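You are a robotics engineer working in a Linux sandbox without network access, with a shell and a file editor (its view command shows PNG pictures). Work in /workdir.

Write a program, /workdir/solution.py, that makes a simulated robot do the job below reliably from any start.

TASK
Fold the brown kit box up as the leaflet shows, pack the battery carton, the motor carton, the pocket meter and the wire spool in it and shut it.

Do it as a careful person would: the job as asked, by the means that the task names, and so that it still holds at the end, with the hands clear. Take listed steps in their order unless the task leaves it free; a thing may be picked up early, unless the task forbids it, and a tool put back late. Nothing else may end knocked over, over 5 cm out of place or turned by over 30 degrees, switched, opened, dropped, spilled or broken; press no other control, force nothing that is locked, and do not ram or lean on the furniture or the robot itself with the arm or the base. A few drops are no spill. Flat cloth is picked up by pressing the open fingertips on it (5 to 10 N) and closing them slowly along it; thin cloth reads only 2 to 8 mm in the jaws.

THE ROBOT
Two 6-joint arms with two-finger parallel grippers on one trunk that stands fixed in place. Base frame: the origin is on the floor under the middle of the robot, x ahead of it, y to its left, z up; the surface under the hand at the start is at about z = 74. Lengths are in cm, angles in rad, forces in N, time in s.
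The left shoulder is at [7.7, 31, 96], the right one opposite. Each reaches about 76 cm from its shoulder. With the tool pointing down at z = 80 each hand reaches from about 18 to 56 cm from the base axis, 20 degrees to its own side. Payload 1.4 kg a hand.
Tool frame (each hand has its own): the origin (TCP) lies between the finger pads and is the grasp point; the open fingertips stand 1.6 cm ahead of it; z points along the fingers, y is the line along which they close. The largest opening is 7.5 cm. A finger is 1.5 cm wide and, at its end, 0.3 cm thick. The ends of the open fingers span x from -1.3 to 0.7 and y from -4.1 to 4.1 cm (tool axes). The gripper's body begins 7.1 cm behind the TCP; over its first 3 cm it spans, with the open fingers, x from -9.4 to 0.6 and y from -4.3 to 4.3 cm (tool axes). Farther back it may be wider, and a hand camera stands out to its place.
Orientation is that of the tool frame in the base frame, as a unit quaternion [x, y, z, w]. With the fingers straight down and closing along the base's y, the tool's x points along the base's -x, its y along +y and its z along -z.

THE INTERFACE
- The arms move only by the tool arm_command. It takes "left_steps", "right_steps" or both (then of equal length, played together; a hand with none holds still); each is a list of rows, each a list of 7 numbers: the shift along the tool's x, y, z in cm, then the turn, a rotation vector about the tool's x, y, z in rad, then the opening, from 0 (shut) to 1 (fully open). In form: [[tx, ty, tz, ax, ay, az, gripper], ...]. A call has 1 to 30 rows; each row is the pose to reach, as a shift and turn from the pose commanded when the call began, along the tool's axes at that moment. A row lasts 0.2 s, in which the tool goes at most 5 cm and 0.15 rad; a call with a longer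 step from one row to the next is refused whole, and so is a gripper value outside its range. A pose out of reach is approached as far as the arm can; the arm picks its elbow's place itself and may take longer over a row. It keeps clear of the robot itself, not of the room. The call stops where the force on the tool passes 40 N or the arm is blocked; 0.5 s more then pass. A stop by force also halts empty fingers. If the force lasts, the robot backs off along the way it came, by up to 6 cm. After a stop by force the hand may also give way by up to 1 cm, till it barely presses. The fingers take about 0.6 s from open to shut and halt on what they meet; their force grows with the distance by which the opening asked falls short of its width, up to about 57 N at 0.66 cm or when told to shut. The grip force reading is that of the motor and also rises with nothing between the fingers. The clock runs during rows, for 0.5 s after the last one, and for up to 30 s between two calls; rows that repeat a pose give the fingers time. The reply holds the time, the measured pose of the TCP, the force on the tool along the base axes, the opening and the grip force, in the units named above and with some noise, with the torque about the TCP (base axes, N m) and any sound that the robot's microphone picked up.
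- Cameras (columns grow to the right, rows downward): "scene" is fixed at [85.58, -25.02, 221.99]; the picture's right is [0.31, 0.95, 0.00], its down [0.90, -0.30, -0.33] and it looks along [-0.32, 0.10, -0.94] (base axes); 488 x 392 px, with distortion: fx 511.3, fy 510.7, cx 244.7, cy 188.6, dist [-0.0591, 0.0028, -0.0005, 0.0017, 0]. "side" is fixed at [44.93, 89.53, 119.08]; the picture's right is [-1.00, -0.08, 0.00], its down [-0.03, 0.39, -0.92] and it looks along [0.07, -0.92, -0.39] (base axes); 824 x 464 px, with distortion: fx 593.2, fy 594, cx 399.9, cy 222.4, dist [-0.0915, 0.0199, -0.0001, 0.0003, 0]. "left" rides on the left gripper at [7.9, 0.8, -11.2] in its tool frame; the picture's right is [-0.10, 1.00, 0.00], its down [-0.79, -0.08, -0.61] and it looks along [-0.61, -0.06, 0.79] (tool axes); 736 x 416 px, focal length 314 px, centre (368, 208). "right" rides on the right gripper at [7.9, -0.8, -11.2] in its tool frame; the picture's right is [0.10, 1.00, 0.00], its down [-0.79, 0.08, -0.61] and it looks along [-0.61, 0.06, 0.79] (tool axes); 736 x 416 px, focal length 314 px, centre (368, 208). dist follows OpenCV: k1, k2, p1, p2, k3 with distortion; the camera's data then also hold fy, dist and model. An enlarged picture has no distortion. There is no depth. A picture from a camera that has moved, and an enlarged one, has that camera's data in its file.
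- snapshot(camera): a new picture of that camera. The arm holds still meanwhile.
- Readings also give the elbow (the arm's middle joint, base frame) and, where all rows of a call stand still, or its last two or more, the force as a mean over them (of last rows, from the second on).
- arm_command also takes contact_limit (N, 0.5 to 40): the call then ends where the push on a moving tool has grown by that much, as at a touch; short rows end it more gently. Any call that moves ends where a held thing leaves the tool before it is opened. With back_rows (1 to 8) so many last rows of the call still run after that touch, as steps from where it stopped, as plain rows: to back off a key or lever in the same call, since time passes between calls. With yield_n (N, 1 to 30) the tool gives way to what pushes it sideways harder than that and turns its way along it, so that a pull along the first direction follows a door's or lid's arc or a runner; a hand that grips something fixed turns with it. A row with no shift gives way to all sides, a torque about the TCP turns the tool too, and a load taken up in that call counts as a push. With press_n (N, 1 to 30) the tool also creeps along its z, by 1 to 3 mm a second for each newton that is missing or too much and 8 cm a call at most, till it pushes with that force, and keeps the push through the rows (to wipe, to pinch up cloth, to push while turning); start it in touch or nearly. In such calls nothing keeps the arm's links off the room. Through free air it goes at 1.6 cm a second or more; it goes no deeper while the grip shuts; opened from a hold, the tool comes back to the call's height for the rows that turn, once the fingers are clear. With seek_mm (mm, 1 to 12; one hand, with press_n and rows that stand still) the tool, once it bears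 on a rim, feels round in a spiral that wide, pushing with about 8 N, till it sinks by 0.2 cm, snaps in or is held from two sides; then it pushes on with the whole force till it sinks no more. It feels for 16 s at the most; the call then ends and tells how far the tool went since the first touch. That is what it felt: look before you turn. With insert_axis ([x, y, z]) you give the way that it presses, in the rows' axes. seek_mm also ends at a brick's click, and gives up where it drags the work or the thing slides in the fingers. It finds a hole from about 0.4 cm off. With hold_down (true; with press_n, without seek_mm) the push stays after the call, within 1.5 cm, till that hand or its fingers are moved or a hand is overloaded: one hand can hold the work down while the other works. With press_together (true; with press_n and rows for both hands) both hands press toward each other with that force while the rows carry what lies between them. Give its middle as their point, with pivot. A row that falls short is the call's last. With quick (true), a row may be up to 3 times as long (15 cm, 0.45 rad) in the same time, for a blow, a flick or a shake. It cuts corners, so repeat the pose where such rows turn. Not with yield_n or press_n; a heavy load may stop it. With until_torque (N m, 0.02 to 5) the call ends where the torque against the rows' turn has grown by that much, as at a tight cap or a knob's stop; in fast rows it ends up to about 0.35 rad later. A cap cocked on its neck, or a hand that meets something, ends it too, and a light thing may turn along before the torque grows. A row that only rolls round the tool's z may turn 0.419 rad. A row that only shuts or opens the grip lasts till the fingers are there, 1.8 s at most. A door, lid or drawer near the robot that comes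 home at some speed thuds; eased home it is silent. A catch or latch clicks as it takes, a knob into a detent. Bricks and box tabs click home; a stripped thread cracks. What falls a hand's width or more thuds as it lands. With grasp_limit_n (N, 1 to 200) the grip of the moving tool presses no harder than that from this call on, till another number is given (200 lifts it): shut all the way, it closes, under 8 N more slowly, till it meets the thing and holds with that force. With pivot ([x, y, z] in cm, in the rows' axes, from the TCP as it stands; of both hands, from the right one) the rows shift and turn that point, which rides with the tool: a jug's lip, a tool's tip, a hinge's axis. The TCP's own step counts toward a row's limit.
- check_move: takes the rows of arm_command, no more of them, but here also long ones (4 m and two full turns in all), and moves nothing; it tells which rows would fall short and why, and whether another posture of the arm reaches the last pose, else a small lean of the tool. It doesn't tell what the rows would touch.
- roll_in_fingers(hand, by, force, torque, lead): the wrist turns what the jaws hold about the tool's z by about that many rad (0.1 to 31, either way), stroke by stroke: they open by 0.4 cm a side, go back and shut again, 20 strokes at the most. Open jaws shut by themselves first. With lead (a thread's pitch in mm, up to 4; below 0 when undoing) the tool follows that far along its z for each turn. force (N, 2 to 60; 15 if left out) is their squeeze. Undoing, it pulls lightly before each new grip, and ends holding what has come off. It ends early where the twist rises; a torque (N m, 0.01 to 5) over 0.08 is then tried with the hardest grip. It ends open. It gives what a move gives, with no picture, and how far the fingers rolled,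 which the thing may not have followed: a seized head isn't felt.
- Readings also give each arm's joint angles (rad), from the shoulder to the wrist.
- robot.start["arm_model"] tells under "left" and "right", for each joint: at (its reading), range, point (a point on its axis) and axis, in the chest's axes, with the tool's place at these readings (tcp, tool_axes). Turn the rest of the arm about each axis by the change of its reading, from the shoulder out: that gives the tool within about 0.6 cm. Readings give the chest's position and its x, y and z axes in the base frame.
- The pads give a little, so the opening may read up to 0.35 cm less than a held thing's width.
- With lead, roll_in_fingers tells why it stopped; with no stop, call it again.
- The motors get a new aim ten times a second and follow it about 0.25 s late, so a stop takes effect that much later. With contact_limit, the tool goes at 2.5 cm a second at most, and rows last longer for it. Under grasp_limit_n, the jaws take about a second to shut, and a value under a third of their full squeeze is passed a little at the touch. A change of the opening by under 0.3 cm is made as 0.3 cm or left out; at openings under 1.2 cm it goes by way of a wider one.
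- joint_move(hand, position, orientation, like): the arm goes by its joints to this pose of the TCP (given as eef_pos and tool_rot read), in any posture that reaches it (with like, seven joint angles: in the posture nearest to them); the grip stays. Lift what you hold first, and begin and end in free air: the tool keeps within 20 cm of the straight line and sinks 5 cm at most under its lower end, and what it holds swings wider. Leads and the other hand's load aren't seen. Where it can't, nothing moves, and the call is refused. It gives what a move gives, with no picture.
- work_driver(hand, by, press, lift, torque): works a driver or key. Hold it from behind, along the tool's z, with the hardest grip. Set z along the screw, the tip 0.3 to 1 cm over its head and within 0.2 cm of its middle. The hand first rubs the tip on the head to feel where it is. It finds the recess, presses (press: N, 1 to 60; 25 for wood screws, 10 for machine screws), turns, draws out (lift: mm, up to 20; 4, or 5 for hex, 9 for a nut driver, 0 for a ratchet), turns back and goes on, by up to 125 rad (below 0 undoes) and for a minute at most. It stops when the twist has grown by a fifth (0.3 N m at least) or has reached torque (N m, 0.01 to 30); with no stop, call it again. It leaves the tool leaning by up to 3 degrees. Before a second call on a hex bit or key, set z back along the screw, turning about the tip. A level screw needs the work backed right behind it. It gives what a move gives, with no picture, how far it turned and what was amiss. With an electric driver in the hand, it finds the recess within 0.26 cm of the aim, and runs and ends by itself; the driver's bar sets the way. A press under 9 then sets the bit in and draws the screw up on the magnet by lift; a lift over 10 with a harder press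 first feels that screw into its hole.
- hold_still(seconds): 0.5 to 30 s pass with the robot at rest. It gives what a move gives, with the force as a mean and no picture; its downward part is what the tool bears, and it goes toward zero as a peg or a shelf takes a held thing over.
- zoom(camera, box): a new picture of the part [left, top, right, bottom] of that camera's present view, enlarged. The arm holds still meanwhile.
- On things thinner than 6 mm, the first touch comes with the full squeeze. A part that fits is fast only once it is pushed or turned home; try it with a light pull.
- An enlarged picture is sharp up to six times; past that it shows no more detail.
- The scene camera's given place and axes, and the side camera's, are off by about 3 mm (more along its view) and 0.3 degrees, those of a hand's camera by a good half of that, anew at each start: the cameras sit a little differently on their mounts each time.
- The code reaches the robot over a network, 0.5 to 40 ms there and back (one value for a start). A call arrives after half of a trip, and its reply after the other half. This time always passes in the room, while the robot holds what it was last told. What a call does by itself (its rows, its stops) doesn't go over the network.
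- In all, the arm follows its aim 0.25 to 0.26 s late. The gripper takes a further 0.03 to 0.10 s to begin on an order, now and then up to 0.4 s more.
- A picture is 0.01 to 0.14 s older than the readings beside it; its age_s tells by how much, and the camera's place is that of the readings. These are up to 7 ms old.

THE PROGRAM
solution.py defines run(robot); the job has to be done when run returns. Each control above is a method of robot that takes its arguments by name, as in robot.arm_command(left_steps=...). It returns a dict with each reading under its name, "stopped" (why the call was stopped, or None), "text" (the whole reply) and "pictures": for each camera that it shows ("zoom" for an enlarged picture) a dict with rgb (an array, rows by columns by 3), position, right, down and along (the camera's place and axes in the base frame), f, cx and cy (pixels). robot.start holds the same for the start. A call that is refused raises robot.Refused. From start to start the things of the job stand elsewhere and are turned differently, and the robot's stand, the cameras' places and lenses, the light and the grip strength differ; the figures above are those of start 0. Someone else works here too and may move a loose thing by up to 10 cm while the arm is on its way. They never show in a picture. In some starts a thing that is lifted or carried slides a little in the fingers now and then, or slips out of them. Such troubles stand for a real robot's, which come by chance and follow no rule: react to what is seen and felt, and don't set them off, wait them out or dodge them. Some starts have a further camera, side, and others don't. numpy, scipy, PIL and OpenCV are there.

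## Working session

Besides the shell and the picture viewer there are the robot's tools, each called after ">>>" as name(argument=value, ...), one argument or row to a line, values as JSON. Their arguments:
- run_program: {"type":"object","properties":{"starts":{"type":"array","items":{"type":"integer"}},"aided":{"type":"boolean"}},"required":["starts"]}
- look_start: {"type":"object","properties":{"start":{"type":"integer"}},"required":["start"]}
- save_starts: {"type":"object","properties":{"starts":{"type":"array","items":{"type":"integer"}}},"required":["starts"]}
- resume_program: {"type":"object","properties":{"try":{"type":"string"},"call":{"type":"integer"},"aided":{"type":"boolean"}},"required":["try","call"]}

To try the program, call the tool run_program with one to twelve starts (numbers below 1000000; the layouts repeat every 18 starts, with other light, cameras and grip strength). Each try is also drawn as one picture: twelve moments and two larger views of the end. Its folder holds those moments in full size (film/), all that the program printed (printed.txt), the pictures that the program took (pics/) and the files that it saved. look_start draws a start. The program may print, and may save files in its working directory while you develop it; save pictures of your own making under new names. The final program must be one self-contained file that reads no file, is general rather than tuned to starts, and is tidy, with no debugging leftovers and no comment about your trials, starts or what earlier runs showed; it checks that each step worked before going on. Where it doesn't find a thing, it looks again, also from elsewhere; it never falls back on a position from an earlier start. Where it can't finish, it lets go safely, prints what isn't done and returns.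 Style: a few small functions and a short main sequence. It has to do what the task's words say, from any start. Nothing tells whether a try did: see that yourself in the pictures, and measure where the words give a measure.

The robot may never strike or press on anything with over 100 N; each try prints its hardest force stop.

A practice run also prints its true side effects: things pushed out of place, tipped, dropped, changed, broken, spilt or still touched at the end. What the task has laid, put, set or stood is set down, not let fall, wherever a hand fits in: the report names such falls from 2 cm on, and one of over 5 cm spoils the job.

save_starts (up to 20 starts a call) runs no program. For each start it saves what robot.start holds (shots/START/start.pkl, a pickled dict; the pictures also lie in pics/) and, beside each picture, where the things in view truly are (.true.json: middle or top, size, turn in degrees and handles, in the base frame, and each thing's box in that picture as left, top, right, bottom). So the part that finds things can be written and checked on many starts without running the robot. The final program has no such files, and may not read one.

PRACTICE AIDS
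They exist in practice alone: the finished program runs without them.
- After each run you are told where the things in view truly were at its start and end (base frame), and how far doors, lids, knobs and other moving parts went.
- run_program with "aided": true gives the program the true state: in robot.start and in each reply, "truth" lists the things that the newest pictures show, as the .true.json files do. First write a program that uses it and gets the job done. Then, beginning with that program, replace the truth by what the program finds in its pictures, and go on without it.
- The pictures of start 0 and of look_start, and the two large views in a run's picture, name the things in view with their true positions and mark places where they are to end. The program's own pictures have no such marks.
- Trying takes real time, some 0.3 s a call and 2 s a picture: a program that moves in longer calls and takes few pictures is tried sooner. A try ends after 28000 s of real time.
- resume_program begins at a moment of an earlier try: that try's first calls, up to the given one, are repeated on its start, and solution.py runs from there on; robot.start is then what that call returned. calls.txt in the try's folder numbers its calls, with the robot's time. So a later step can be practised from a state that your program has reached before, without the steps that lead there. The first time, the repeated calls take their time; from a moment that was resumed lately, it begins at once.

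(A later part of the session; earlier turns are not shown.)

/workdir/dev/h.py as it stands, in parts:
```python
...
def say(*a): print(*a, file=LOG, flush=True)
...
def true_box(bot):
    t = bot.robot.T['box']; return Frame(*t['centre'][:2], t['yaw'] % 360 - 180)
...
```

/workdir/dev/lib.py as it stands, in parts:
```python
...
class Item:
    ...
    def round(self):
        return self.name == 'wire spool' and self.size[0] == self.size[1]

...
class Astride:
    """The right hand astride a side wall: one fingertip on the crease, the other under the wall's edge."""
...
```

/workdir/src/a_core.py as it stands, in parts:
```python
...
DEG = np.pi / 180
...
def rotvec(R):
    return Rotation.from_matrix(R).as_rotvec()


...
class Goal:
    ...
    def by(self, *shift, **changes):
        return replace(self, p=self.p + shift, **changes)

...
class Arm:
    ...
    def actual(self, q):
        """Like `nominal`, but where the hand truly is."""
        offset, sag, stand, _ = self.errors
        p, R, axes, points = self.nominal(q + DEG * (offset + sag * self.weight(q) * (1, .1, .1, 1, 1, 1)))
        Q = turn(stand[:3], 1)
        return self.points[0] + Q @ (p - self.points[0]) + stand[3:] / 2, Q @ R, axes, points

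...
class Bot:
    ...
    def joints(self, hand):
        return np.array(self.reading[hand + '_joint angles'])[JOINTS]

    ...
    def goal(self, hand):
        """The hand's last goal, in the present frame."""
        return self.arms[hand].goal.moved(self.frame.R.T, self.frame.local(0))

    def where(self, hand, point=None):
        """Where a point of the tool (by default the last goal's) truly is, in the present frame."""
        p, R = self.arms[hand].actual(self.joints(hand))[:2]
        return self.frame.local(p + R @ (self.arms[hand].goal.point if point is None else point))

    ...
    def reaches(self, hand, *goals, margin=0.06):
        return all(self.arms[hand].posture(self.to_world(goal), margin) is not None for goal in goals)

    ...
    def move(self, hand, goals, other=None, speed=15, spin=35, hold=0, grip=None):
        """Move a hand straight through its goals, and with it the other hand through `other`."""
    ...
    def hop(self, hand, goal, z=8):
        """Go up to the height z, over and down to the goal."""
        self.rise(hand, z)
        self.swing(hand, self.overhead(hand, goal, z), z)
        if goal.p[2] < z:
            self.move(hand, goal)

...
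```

```bash
cd /workdir; sed -i 's/cut -c1-${3:-170}/sed -E "s\/^(#[0-9]+) [a-z_<>]+\\.\/\\1 \/; s\/(!! ).*\\] stopped in\/\\1\/; s\/; the commanded.*\/\/; s\/-0([, ])\/0\\1\/g" | cut -c1-${3:-170}/' V; ./V 083_start10 "^#17[4-9]|^#18[01]"; grep -h "^right\|^left" runs/083*/log.txt
```

```text
--- 083_start10
#174 raise_side:979  |r g4.69 8.7,-3.7,-0.2 e0.0,0.3,-0.5 F1,0,14
#175 raise_side:980  |r g4.67 8.9,-3.6,-0.4 e0.0,0.4,-0.7 F0,-1,22
#176 raise_side:981  B0.3,0.1,0.0 y0 t0 |r g3.51 8.5,-3.5,-0.4 e-0.4,0.5,-0.7 F-1,0,16
#177 raise_side:982  B0.3,0.1,0.0 y0 t0 |r g3.49 8.5,-3.5,-0.4 e-0.4,0.5,-0.7 F1,-1,14
#178 raise_side:984 wait  B0.3,0.1,0.0 y0 t0
#179 raise_side:985  B0.3,0.1,0.0 y0 t0 |r g5.40 9.1,-3.7,0.0 e0.2,0.3,-0.3 F-7,3,8
#180 raise_side:986  B0.4,0.1,0.0 y0 t0 |r g3.13 8.9,-3.6,-0.3 e0.0,0.4,-0.6 F3,-2,18
#181 raise_side:989  B0.6,0.2,0.0 y0 t0 |r g0.00 7.8,-3.3,-1.2 e-1.0,0.7,-1.4 F3,-2,6
left [[0.2, -0.6, -0.0, 2.0, 0.7, -0.9], [0.0, 0.6, 0.1, 0.3, 0.3, -0.0], [0.1, -0.6, -0.0, 1.3, -0.3, -1.1], [0.6, 0.5, -0.1, 0.5, 1.0, -0.8]]
right [[-0.0, 0.4, 1.0, 2.0, -0.6, -3.3], [0.0, 0.1, -0.1, 0.6, 0.6, -0.0], [0.0, -1.0, -0.0, 2.6, -0.3, 0.0], [0.0, 0.3, -0.0, -0.0, -0.2, -0.2]]
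left [[-0.5, 1.5, -0.7, 1.0, -1.8, 0.3], [-0.0, 0.2, 0.6, 0.5, 1.5, 0.0], [-0.6, -1.2, 0.1, 0.7, -1.5, 0.1], [-0.9, -0.7, 0.1, -0.3, -0.6, 0.3]]
right [[-0.2, -0.3, 0.6, -0.2, -1.0, -0.3], [0.0, 0.4, -1.9, 0.9, 1.0, -0.0], [-0.1, -0.7, -0.0, -0.5, -2.6, -0.1], [-1.0, -1.0, -0.1, -0.2, 0.6, 1.0]]
left [[-0.4, 0.5, -1.3, 6.6, 1.2, -0.2], [0.0, 0.2, 1.7, -0.1, 0.5, 0.0], [0.0, -0.5, 0.1, 4.6, -1.2, -1.4], [-0.6, -2.8, -0.2, 1.4, 0.3, -0.4]]
right [[0.3, -1.0, 0.9, -3.2, -0.9, 0.2], [0.0, 1.1, -1.6, 0.8, 0.6, -0.0], [-0.3, -1.0, 0.1, -1.3, -1.3, -0.6], [0.0, 0.1, -0.2, -1.1, 0.1, -0.1]]
```

View /workdir/runs/083_start11/film.png

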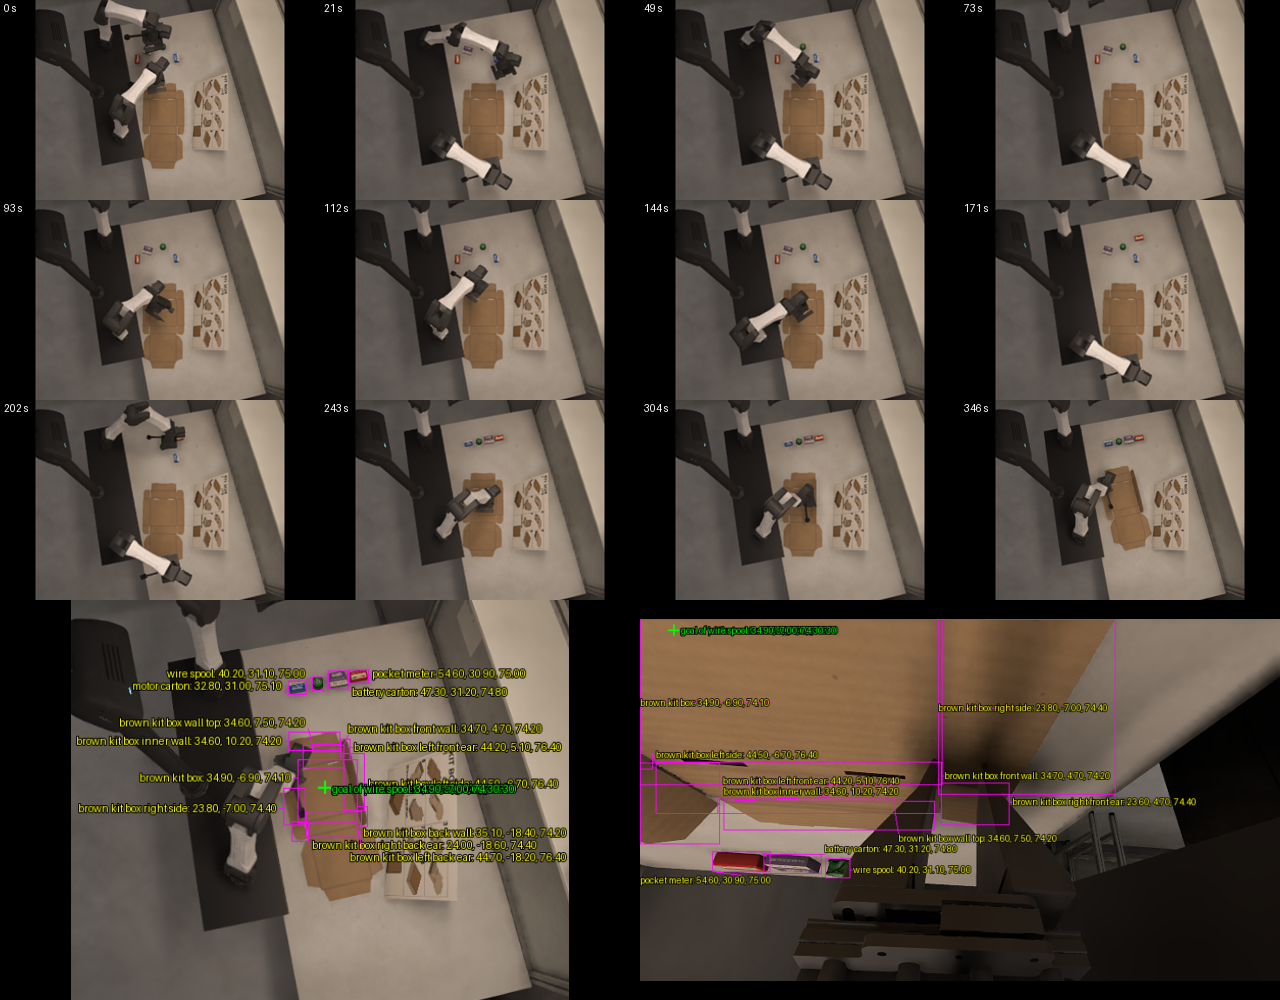

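```bash
cd /workdir; cat > dev/x2.py <<'EOF'
def rote(bot,h):
    a=bot.arms[h];return (rotvec(a.actual(bot.joints(h))[1]@a.goal.R.T)@bot.frame.R/DEG).round(1)
def trial(bot,sx,y,yaw,tilt,dip,M=25,P=26,G=18):
    bot.frame=bot.box=true_box(bot);h='right';width=4.5;J=Astride(sx,y,yaw,0);jaws=lambda *a,**k:J(*a,tilt=tilt,**k)
    if not bot.reaches(h,jaws(-dip,7,0,inset=1.3),jaws(15,4,0)): return say('== unreachable',yaw)
    bot.hop(h, jaws(-2, 7, 0, inset=1.3).by(0, 0, 0.9), 2)
    bot.move(h, [jaws(-2, 7, 2, -7, inset=1.3), jaws(-2, 7, 16, -56, inset=1.3)], speed=4);z0=bot.where(h)[2];r0=rote(bot,h)
    bot.move(h, [jaws(-2.5, span, 16, -8 * span, inset=span / 2 - 2.2) for span in np.linspace(6.6, 4.6, 6)], hold=1, grip=30)
    g1=bot.move(h, [jaws(-dip, width, P, -M-10), jaws(-dip, width, P, -M, 3.5)], hold=3, grip=G);r1=rote(bot,h);z1=bot.where(h)[2];f=bot.reading['right_finger_force']
    g2=bot.move(h, [jaws(6, width, P, 12, 3.5),jaws(12, width, P, 18, 3.5)], spin=14)
    say('== T',(sx,y,yaw,tilt,dip,M,P,G),'z%.2f %.2f'%(z0,z1),r0,r1,'g%.2f f%.0f g%.2f'%(g1,f,g2),'side %.0f'%bot.robot.T['left side' if sx>0 else 'right side']['now'])
    bot.move(h,[jaws(0,5.5,5),jaws(0,6,0).by(0,0,1.5)],grip=200)
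def fold_far_side(bot):
    bot.hop('right',Astride(1,-4,-90,0)(0,7,0).by(0,0,2))
    for a in[(-90,5,3),(-90,5,5),(-90,5,7),(-90,0,3),(-90,0,5),(-90,10,3),(-90,10,5),(-90,-5,5),(-90,18,5),(-90,5,5,25,20,12)]: trial(bot,1,-4,*a)
    for a in[(90,5,3),(90,5,5),(90,0,5),(90,10,5),(90,18,5),(90,-5,5)]: trial(bot,1,6,*a)
STEPS=[calibrate,fold_far_side]
EOF
X=x2 ./B none 083 fold_far_side
```

```text
083_start10 167Traceback (most recent call last):
  File "<stdin>", line 12, in <module>
KeyError: 'fold_far_side'
```

>>> resume_program(
  try="083_start10",
  call=167,
  aided=true,
)

```text
start 10: the program crashed; ended at 243 s after 0 calls; force stops 0; side effects: none; picture: runs/084_start10/film.png
truly, at the start (base frame, cm): brown kit box middle [40.9, -27.3, 74.1], turned -150.0 degrees; battery carton middle [57.0, 2.2, 74.8], turned -44.0 degrees; brown kit box inside top [41.0, -27.4, 74.3], turned -150.0 degrees; motor carton middle [30.0, 5.4, 75.1], turned 64.0 degrees; pocket meter middle [39.5, 2.7, 75.0], turned -92.0 degrees; wire spool middle [48.7, 20.9, 75.0], turned 106.0 degrees; brown kit box wall top middle [33.8, -14.8, 74.1], turned to -0.0 degrees (shut 90.0, open 0.0); brown kit box inner wall middle [32.5, -12.5, 74.1], turned to 0.0 degrees (shut 90.0, open 0.0); brown kit box front wall middle [35.2, -17.2, 74.1], turned to -0.0 degrees (shut 90.0, open 0.0); brown kit box right front ear middle [25.5, -22.6, 74.1], turned to -0.0 degrees (shut 90.0, open 0.0); brown kit box right side middle [31.4, -32.8, 74.1], turned to 0.0 degrees (shut 90.0, open 0.0); brown kit box left front ear middle [44.7, -11.6, 74.1], turned to -0.0 degrees (shut 90.0, open 0.0); brown kit box left side middle [50.5, -21.7, 74.1], turned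 to 0.0 degrees (shut 90.0, open 0.0); brown kit box back wall middle [46.7, -37.3, 74.1], turned to -0.0 degrees (shut 90.0, open 0.0); brown kit box right back ear middle [37.1, -42.7, 74.1], turned to 0.0 degrees (shut 90.0, open 0.0); brown kit box left back ear middle [56.3, -31.7, 74.1], turned to 0.0 degrees (shut 90.0, open 0.0)
truly, at the end (base frame, cm): brown kit box middle [40.9, -27.3, 74.1], turned -150.0 degrees; battery carton middle [31.7, 29.9, 74.8], turned 0.0 degrees; brown kit box inside top [41.0, -27.4, 74.3], turned -150.0 degrees; motor carton middle [54.3, 29.9, 75.1], turned -1.0 degrees; pocket meter middle [47.3, 30.3, 75.0], turned 0.0 degrees; wire spool middle [40.0, 29.9, 75.0], turned 130.0 degrees; brown kit box right back ear middle [37.1, -42.7, 74.1], turned to 0.0 degrees (shut 90.0, open 0.0); brown kit box right lid wing middle [43.7, -52.2, 74.1], turned to 0.0 degrees (shut 90.0, open 0.0); brown kit box right side middle [31.4, -32.8, 74.1], turned to 0.0 degrees (shut 90.0, open 0.0); brown kit box back wall middle [46.7, -37.3, 74.1], turned to -0.0 degrees (shut 90.0, open 0.0); brown kit box lid middle [52.2, -46.9, 74.1], turned to 0.0 degrees (shut 90.0, open 0.0); brown kit box right front ear middle [25.5, -22.6, 74.1], turned to -0.0 degrees (shut 90.0, open 0.0); brown kit box lid flap middle [57.5, -56.0, 74.1], turned to 0.0 degrees (shut 90.0, open 0.0); brown kit box front wall middle [35.2, -17.2, 74.1], turned to -0.0 degrees (shut 90.0, open 0.0); brown kit box left back ear middle [56.3, -31.7, 74.1], turned to 0.0 degrees (shut 90.0, open 0.0); brown kit box left lid wing middle [61.1, -42.1, 74.1], turned to 0.0 degrees (shut 90.0, open 0.0)
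truly, parts that move: brown kit box wall top turns from 90 (shut) to 0 (open) degrees: -0 at the start, -0 to -0 on the way, -0 at the end; brown kit box inner wall turns from 90 (shut) to 0 (open) degrees: 0 at the start, 0 to 0 on the way, 0 at the end; brown kit box front wall turns from 90 (shut) to 0 (open) degrees: -0 at the start, -0 to -0 on the way, -0 at the end; brown kit box right front ear turns from 90 (shut) to 0 (open) degrees: -0 at the start, -0 to -0 on the way, -0 at the end; brown kit box right side turns from 90 (shut) to 0 (open) degrees: 0 at the start, 0 to 0 on the way, 0 at the end; brown kit box left front ear turns from 90 (shut) to 0 (open) degrees: -0 at the start, -0 to -0 on the way, -0 at the end; brown kit box left side turns from 90 (shut) to 0 (open) degrees: 0 at the start, 0 to 0 on the way, 0 at the end; brown kit box back wall turns from 90 (shut) to 0 (open) degrees: -0 at the start, -0 to -0 on the way, -0 at the end
Traceback (most recent call last):
  File "solution.py", line 1252, in run
    old = min((pickle.load(open(f, 'rb')) for t in RESUME[0].split(',') for f in glob.glob('/workdir/runs/%s_*/stages.pkl' % t)),
  File "solution.py", line 1253, in <lambda>
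    key=lambda o: length(key(o[RESUME[1]]['state']['reading']) - key(robot.start)) + abs(o[RESUME[1]]['state']['reading']['time_s'] - robot.start['time_s']))
                             ~^^^^^^^^^^^
KeyError: 'fold_far_side'
```

```bash
cd /workdir; ./V 084 "==|!!" 150
```

```text
--- 084_start10
```

```bash
cd /workdir; ls; ls src dev; wc -l src/*.py dev/*.py; cat B
```

```text
B
L
V
dev
mk
pics
runs
shots
solution.py
src
start0
tmp
dev:
aik.py
base0.py
base1.py
base2.py
cals.py
clear.py
comp.py
dry.py
dry2.py
e1.py
e10.py
e11.py
e12.py
e2.py
e3.py
e4.py
e5.py
e6.py
e7.py
e8.py
e9.py
f1.py
f2.py
feas.py
fitcal.py
fitcal2.py
g1.py
g2.py
g3.py
g4.py
g5.py
g6.py
g7.py
g8.py
h.py
h1.py
h2.py
h3.py
h4.py
i1.py
i2.py
i3.py
i4.py
j1.py
j2.py
j3.py
j4.py
k1.py
k2.py
k3.py
k4.py
kin.py
lib.py
outline.py
pre.py
ps.py
rec.py
t1.py
t2.py
t3.py
t4.py
t5.py
t6.py
t7.py
viz.py
x1.py
x2.py

src:
a_core.py
b_see.py
c_cal.py
d_items.py
e_fold.py
f_main.py
   374 src/a_core.py
   177 src/b_see.py
   106 src/c_cal.py
   215 src/d_items.py
   290 src/e_fold.py
     1 src/f_main.py
    22 dev/aik.py
    49 dev/base0.py
   100 dev/base1.py
   134 dev/base2.py
     3 dev/cals.py
    25 dev/clear.py
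    21 dev/comp.py
    56 dev/dry.py
    37 dev/dry2.py
    18 dev/e1.py
    20 dev/e10.py
    34 dev/e11.py
    23 dev/e12.py
    36 dev/e2.py
    22 dev/e3.py
    20 dev/e4.py
    20 dev/e5.py
    16 dev/e6.py
    22 dev/e7.py
     8 dev/e8.py
    23 dev/e9.py
    44 dev/f1.py
    53 dev/f2.py
    22 dev/feas.py
    56 dev/fitcal.py
    40 dev/fitcal2.py
    18 dev/g1.py
    26 dev/g2.py
    19 dev/g3.py
    11 dev/g4.py
     4 dev/g5.py
    16 dev/g6.py
    17 dev/g7.py
    12 dev/g8.py
   103 dev/h.py
    18 dev/h1.py
    19 dev/h2.py
    34 dev/h3.py
     3 dev/h4.py
     3 dev/i1.py
    16 dev/i2.py
     4 dev/i3.py
    15 dev/i4.py
     2 dev/j1.py
     2 dev/j2.py
     2 dev/j3.py
     2 dev/j4.py
    33 dev/k1.py
    30 dev/k2.py
    30 dev/k3.py
    31 dev/k4.py
    31 dev/kin.py
  1167 dev/lib.py
     3 dev/outline.py
   341 dev/pre.py
    16 dev/ps.py
    20 dev/rec.py
     6 dev/t1.py
     9 dev/t2.py
     8 dev/t3.py
    21 dev/t4.py
    10 dev/t5.py
     9 dev/t6.py
    18 dev/t7.py
    24 dev/viz.py
    10 dev/x1.py
    17 dev/x2.py
  4267 total
#!/bin/bash
# B final | B [STOP [TRIES STAGE]]  (X=extra file)
cd /workdir
python3 - "$@" <<'PY'
import sys,glob,os
a=sys.argv[1:]
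s='\n\n\n'.join(open(f).read().strip('\n') for f in sorted(glob.glob('src/*.py')))+'\n'
open('dev/lib.py','w').write(s)
if a[:1]!=['final']:
    s+='\nSTOP=%r\nRESUME=%r\n'%(a[0] if a else None,tuple(a[1:3]) or None)+open('dev/h.py').read()
    if os.environ.get('X'): s+=open('dev/'+os.environ['X']+'.py').read()
open('solution.py','w').write(s)
if len(a)>2:
    import pickle
    for t in a[1].split(','):
        for f in glob.glob('runs/%s_*/stages.pkl'%t): print(f.split('/')[1],pickle.load(open(f,'rb'))[a[2]]['n'])
PY
python3 -c "import runpy;runpy.run_path('/workdir/solution.py')"; python3 -m pyflakes solution.py 2>/dev/null | head
```

```bash
cd /workdir; cat src/a_core.py
```

```text
"""Fold the kit box as the leaflet shows, pack the four things in it and shut it.

Lengths are in cm, forces in N, moments in N cm and angles in degrees. Goals are given in a frame
that stands on the table. The box's frame has its origin in the middle of the floor, y toward the
front wall and x toward the side that is far from the robot.
"""
from dataclasses import dataclass, field, replace

import cv2
import numpy as np
from scipy.optimize import least_squares
from scipy.spatial.transform import Rotation

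DEG = np.pi / 180
X, Y, Z = np.eye(3)
TABLE_Z = 74.0
DOWN = np.diag([-1.0, 1.0, -1.0])                   # fingers straight down, closing along y
TIP = (0.1, 0.0, 1.8)                               # between the fingertips, in the tool's frame
OPEN = 7.5
BLOCKED = 9.2                                       # a command much farther than this from the hand counts as blocked
JOINTS = [0, 1, 3, 4, 5, 6]
STIFFNESS = np.array([80, 80, 80, 10, 10, 10.0])    # of the joints, N m per rad
HULL = np.array([(0, 4, 1.8), (0, -4, 1.8), (-9.4, 4.3, -7), (-9.4, -4.3, -7), (0.6, 4.3, -7),
                 (0.6, -4.3, -7), (10, 0, -11), (-7.5, 0, -17), (-4.4, 0, -20)])
PARK = {'left': (25, 51, 20), 'right': (25, -52, 20)}


class Trouble(Exception):
    """A step did not come out as it should."""


# ---------------------------------------------------------------- geometry

def turn(axis, degrees=1 / DEG):
    return cv2.Rodrigues(np.asarray(axis, float) * degrees * DEG)[0]


def rx(degrees):
    return turn(X, degrees)


def ry(degrees):
    return turn(Y, degrees)


def rz(degrees):
    return turn(Z, degrees)


def rotvec(R):
    return Rotation.from_matrix(R).as_rotvec()


def sin(degrees):
    return np.sin(degrees * DEG)


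def cos(degrees):
    return np.cos(degrees * DEG)


def bearing(across, along):
    return np.arctan2(across, along) / DEG


def length(v):
    return np.linalg.norm(v, axis=-1)


class Frame:
    """A place and heading on the table."""

    def __init__(self, x, y, yaw):
        self.x, self.y, self.yaw = x, y, yaw
        self.origin, self.R = np.array([x, y, TABLE_Z]), rz(yaw)

    def world(self, p):
        return self.origin + np.asarray(p, float) @ self.R.T

    def local(self, p):
        return (p - self.origin) @ self.R

    def shifted(self, x, y, yaw=0):
        return Frame(*self.world((x, y, 0))[:2], self.yaw + yaw)

    def near(self, other, distance, degrees):
        return length(self.origin - other.origin) < distance and abs(self.yaw - other.yaw) < degrees


TABLE = Frame(0, 0, 0)


@dataclass
class Goal:
    """The tool's point `point` stands at `p`; there it exerts the force F and the moment M."""
    p: np.ndarray
    R: np.ndarray
    gap: float = 0.0
    F: np.ndarray = field(default=(0, 0, 0))
    M: np.ndarray = field(default=(0, 0, 0))
    point: np.ndarray = field(default=TIP)

    def __post_init__(self):
        self.p, self.F, self.M, self.point = (np.array(v, float) for v in (self.p, self.F, self.M, self.point))

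    def but(self, **changes):
        return replace(self, **changes)

    def by(self, *shift, **changes):
        return replace(self, p=self.p + shift, **changes)

    def slack(self, **changes):
        return replace(self, F=(0, 0, 0), M=(0, 0, 0), **changes)

    def above(self, z):
        return self.slack(p=(*self.p[:2], max(z, self.p[2])))

    def about(self, point):
        """The same goal, told for another point of the tool."""
        d = self.R @ (point - self.point)
        return replace(self, p=self.p + d, M=self.M - np.cross(d, self.F), point=point)

    def moved(self, R, shift):
        return replace(self, p=R @ self.p + shift, R=R @ self.R, F=R @ self.F, M=R @ self.M)


# ---------------------------------------------------------------- arms

class Arm:
    """Kinematics of one arm, with the errors that the calibration finds."""

    def __init__(self, hand, start):
        model, chest = start['arm_model'][hand], np.array(start['chest position'])
        self.zero, self.limits = np.array(model['at'])[JOINTS], np.array(model['range'])[JOINTS]
        self.points, self.axes = np.array(model['point'])[JOINTS] + chest, np.array(model['axis'])[JOINTS]
        self.axes /= length(self.axes)[:, None]
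        self.tcp = np.array(model['tcp']) + chest
        self.tool = Rotation.from_matrix(np.array(model['tool_axes']).T).as_matrix()
        self.errors = np.zeros((4, 6))      # joint offsets, sag, the stand's pose, the camera's mount
        self.q = self.sent = self.zero      # the goal's joint angles, and those last commanded
        self.trim = np.zeros(6)             # added to the command against the joints' friction
        self.goal = Goal(self.tcp, self.tool, OPEN, point=(0, 0, 0))

    def nominal(self, q):
        """The TCP's place and axes as they would be read, and the joints' axes and places."""
        R, t, axes, points = np.eye(3), np.zeros(3), [], []
        for axis, point, angle in zip(self.axes, self.points, q - self.zero):
            axes.append(R @ axis)
            points.append(R @ point + t)
            Q = turn(axis * angle)
            R, t = R @ Q, t + R @ (point - Q @ point)
        return R @ self.tcp + t, R @ self.tool, np.array(axes), np.array(points)

    def weight(self, q):
        """Rough torque of the arm's own weight on each joint."""
        p, R, axes, points = self.nominal(q)
        centres = [*(points[1:4] + points[2:5]) / 2, p + R @ (-4.4, 0, -10)]
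        torque = np.zeros(6)
        for centre, kg, n in zip(centres, (1.47, 0.98, 0.5, 1.0), (2, 3, 4, 6)):
            d = centre - points[:n]
            torque[:n] += 0.0981 * kg * (axes[:n, 1] * d[:, 0] - axes[:n, 0] * d[:, 1])
        return torque

    def actual(self, q):
        """Like `nominal`, but where the hand truly is."""
        offset, sag, stand, _ = self.errors
        p, R, axes, points = self.nominal(q + DEG * (offset + sag * self.weight(q) * (1, .1, .1, 1, 1, 1)))
        Q = turn(stand[:3], 1)
        return self.points[0] + Q @ (p - self.points[0]) + stand[3:] / 2, Q @ R, axes, points

    def solve(self, goal, q, margin=0.02):
        """Joint angles near q for a goal in the base frame, or None."""
        for _ in range(40):
            p, R, axes, points = self.actual(q)
            error = np.r_[goal.p - goal.R @ goal.point - p, 20 * rotvec(goal.R @ R.T)]
            if length(error) < 0.01:
                break
            J = np.vstack([np.cross(axes, p - points).T, 20 * axes.T])
            step = np.linalg.solve(J.T @ J + 0.5 * np.eye(6), J.T @ error)
            q = np.clip(q + step * min(1, 0.4 / abs(step).max()), *(self.limits + (margin, -margin)).T)
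        return q if length(error) < 0.3 else None

    def posture(self, goal, margin=0.02):
        """Joint angles for a goal that may be far from the present pose, or None."""
        for roll in (0, 1.5, -1.5):
            q = self.solve(goal, np.array([0, 0.7, 1.4, 0.9, 1.57, roll]), margin)
            if q is not None and q[2] > 0.45:
                return q
        return None

    def command(self, q, goal):
        """Joint angles to command so that the soft joints exert the goal's force and moment."""
        p, _, axes, points = self.actual(q)
        push = (np.cross(axes, goal.p - points) @ goal.F + axes @ goal.M) / 100 / STIFFNESS
        return q + self.trim + push * min(1, BLOCKED / (length(self.actual(q + push)[0] - p) + 1e-9))

    def hull(self, q):
        p, R = self.actual(q)[:2]
        return p + HULL @ R.T

    def rows(self, path):
        """Rows of arm_command for a list of (joint angles, gap)."""
        p0, R0 = self.nominal(self.sent)[:2]
        poses = [(*self.nominal(step[:6])[:2], step[6]) for step in path]
        self.sent = path[-1][:6]
        return [np.r_[(p - p0) @ R0, rotvec(R0.T @ R), np.clip(gap / OPEN, 0, 1)].tolist() for p, R, gap in poses]

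    def rows_needed(self, q0, q1, cm=4.6, rad=0.14):
        (p0, R0), (p1, R1) = self.nominal(q0[:6])[:2], self.nominal(q1[:6])[:2]
        return int(np.ceil(max(1, length(p1 - p0) / cm, length(rotvec(R0.T @ R1)) / rad)))


class Bot:
    """Moves the hands to goals in `frame` and takes pictures."""

    def __init__(self, robot):
        self.robot, self.reading, self.heard = robot, robot.start, ''
        self.arms = {hand: Arm(hand, robot.start) for hand in ('left', 'right')}
        self.frame = self.box = TABLE
        self.scene_error = np.eye(3), np.zeros(3)
        self.items = {}

    def joints(self, hand):
        return np.array(self.reading[hand + '_joint angles'])[JOINTS]

    def gap(self, hand):
        return self.reading[hand + '_finger_gap']

    def goal(self, hand):
        """The hand's last goal, in the present frame."""
        return self.arms[hand].goal.moved(self.frame.R.T, self.frame.local(0))

    def where(self, hand, point=None):
        """Where a point of the tool (by default the last goal's) truly is, in the present frame."""
        p, R = self.arms[hand].actual(self.joints(hand))[:2]
        return self.frame.local(p + R @ (self.arms[hand].goal.point if point is None else point))

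    def to_world(self, goal):
        return goal.moved(self.frame.R, self.frame.origin)

    def reaches(self, hand, *goals, margin=0.06):
        return all(self.arms[hand].posture(self.to_world(goal), margin) is not None for goal in goals)

    def line(self, hand, goals, speed, spin):
        """(joint angles, goal) for every 0.2 s of a straight way through the goals."""
        arm = self.arms[hand]
        a, q, path = arm.goal, arm.q, []
        for b in map(self.to_world, goals if isinstance(goals, list) else [goals]):
            a = a.about(b.point)
            twist = rotvec(a.R.T @ b.R)
            n = max(1, length(b.p - a.p) * 5 / speed, length(twist) * 5 / spin / DEG, length(b.F - a.F) / 4)
            for t in np.linspace(0, 1, int(np.ceil(n)) + 1)[1:]:
                mix = {k: (1 - t) * getattr(a, k) + t * getattr(b, k) for k in ('p', 'gap', 'F', 'M')}
                goal = b.but(R=a.R @ turn(twist * t), **mix)
                q = arm.solve(goal, q)
                if q is None:
                    raise Trouble(f'the {hand} hand cannot reach {goal.p.round(1)}')
                path.append((q, goal))
            a = b
        return path

    def move(self, hand, goals, other=None, speed=15, spin=35, hold=0, grip=None):
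        """Move a hand straight through its goals, and with it the other hand through `other`."""
        paths = {hand: self.line(hand, goals, speed, spin)}
        if other is not None:
            paths[opposite(hand)] = self.line(opposite(hand), other, speed, spin)
        n = max(map(len, paths.values()))
        self.play({h: [path[min(len(path), -(-k * len(path) // n)) - 1] for k in range(1, n + hold + 1)]
                   for h, path in paths.items()}, grip)
        return self.gap(hand)

    def play(self, paths, grip=None):
        steps = {h: [np.r_[self.arms[h].sent, self.arms[h].goal.gap]] for h in paths}
        for stage in zip(*paths.values()):
            ends = {h: np.r_[self.arms[h].command(q, goal), goal.gap] for h, (q, goal) in zip(paths, stage)}
            n = max(self.arms[h].rows_needed(steps[h][-1], ends[h]) for h in paths)
            for h in paths:
                steps[h] += list(np.linspace(steps[h][-1], ends[h], n + 1)[1:])
        for h in paths:
            self.arms[h].q, self.arms[h].goal = paths[h][-1]
        for row in range(1, len(steps[h]), 30):
            rows = {h + '_steps': self.arms[h].rows(steps[h][row:row + 30]) for h in paths}
            self.reading = self.robot.arm_command(**rows, **({'grasp_limit_n': grip} if grip else {}))
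            self.heard += ''.join(line for line in self.reading['text'].split('\n') if 'heard' in line)
            if self.reading['stopped'] or 'out of reach' in self.reading['text']:
                return self.halted(paths, grip)

    def halted(self, paths, grip):
        """After a stop the command is where the hand stands. Card that slips off a pad is no cause to give up."""
        stop = self.reading['stopped'] or 'a pose was out of reach'
        for h in paths:
            arm = self.arms[h]
            arm.q = arm.sent = self.joints(h)
            arm.goal = Goal(*arm.actual(arm.q)[:2], arm.goal.gap, point=(0, 0, 0))
        if 'left the tool' not in stop:
            raise Trouble(stop)
        behind = sum(length(np.array([q for q, _ in path]) - self.arms[h].q) for h, path in paths.items())
        self.play({h: path[behind.argmin():] + path[-1:] for h, path in paths.items()}, grip)

    def swing(self, hand, goal, floor=0):
        """Go to a goal through free air by the joints, with the fingertips not below `floor`."""
        arm, goal = self.arms[hand], self.to_world(goal)
        start, end = arm.goal.about(goal.point), arm.posture(goal)
        if end is None:
            raise Trouble(f'the {hand} hand cannot reach {goal.p.round(1)}')
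        arm.trim, path = np.zeros(6), []
        for t in np.linspace(0, 1, arm.rows_needed(arm.q, end, 3.5, 0.125) + 1)[1:]:
            q = arm.q + t * (end - arm.q)
            p, R = arm.actual(q)[:2]
            step = Goal(p + R @ goal.point, R, start.gap + t * (goal.gap - start.gap), point=goal.point)
            lifted = arm.solve(step.above(TABLE_Z + floor), q)
            path.append((q if lifted is None else lifted, step))
        self.play({hand: path + [(end, goal)]})

    def overhead(self, hand, goal, z):
        """The goal raised to the height z, and drawn in toward the shoulder if the arm needs that."""
        inward = (self.frame.local(self.arms[hand].points[0]) - goal.p) * (1, 1, 0)
        for cm in (0, 1, 2, 3, 5, 8):
            raised = goal.above(z).by(*cm * inward / length(inward))
            if self.reaches(hand, raised, margin=0.03):
                return raised
        return goal.above(z)

    def rise(self, hand, z):
        here = self.goal(hand).about(np.array(TIP))
        if here.p[2] < z - 0.3:
            self.move(hand, [here.slack(), self.overhead(hand, here, z)])

    def hop(self, hand, goal, z=8):
        """Go up to the height z, over and down to the goal."""
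        self.rise(hand, z)
        self.swing(hand, self.overhead(hand, goal, z), z)
        if goal.p[2] < z:
            self.move(hand, goal)

    def settle(self, hand, within=0.2):
        """Take out what the joints' friction leaves between a free hand and its goal."""
        arm = self.arms[hand]
        for _ in range(2):
            if length(self.where(hand) - self.goal(hand).p) < within:
                break
            arm.trim = np.clip(arm.trim + 0.8 * (arm.q - self.joints(hand)), -0.04, 0.04)
            self.move(hand, self.goal(hand))

    def park(self, *hands):
        frame, self.frame = self.frame, TABLE
        for hand in hands or self.arms:
            if length(self.goal(hand).about(np.array(TIP)).p - PARK[hand]) > 1:
                self.rise(hand, 9)
                self.swing(hand, Goal(PARK[hand], DOWN, self.arms[hand].goal.gap), 9)
        self.frame = frame

    def wait(self, seconds):
        self.reading = self.robot.hold_still(seconds=seconds)

    def hand_picture(self, hand):
        picture = self.robot.snapshot(camera=hand)['pictures'][hand]
        return hand_camera(self.arms[hand], self.joints(hand), picture)

    def scene_picture(self, centre, radius):
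        """An enlarged picture from above of the table round `centre`."""
        camera = self.robot.start['pictures']['scene']
        height, width = camera['rgb'].shape[:2]
        half = min(radius * camera['f'] / ((centre - camera['position']) @ camera['along']), height / 2 - 1)
        half = np.array([half * width / height, half])
        middle = np.clip(project(camera, centre), half, (width, height) - half)
        box = np.r_[middle - half, middle + half].astype(int).tolist()
        return moved_camera(self.robot.zoom(camera='scene', box=box)['pictures']['zoom'], *self.scene_error)


def opposite(hand):
    return 'left' if hand == 'right' else 'right'
```

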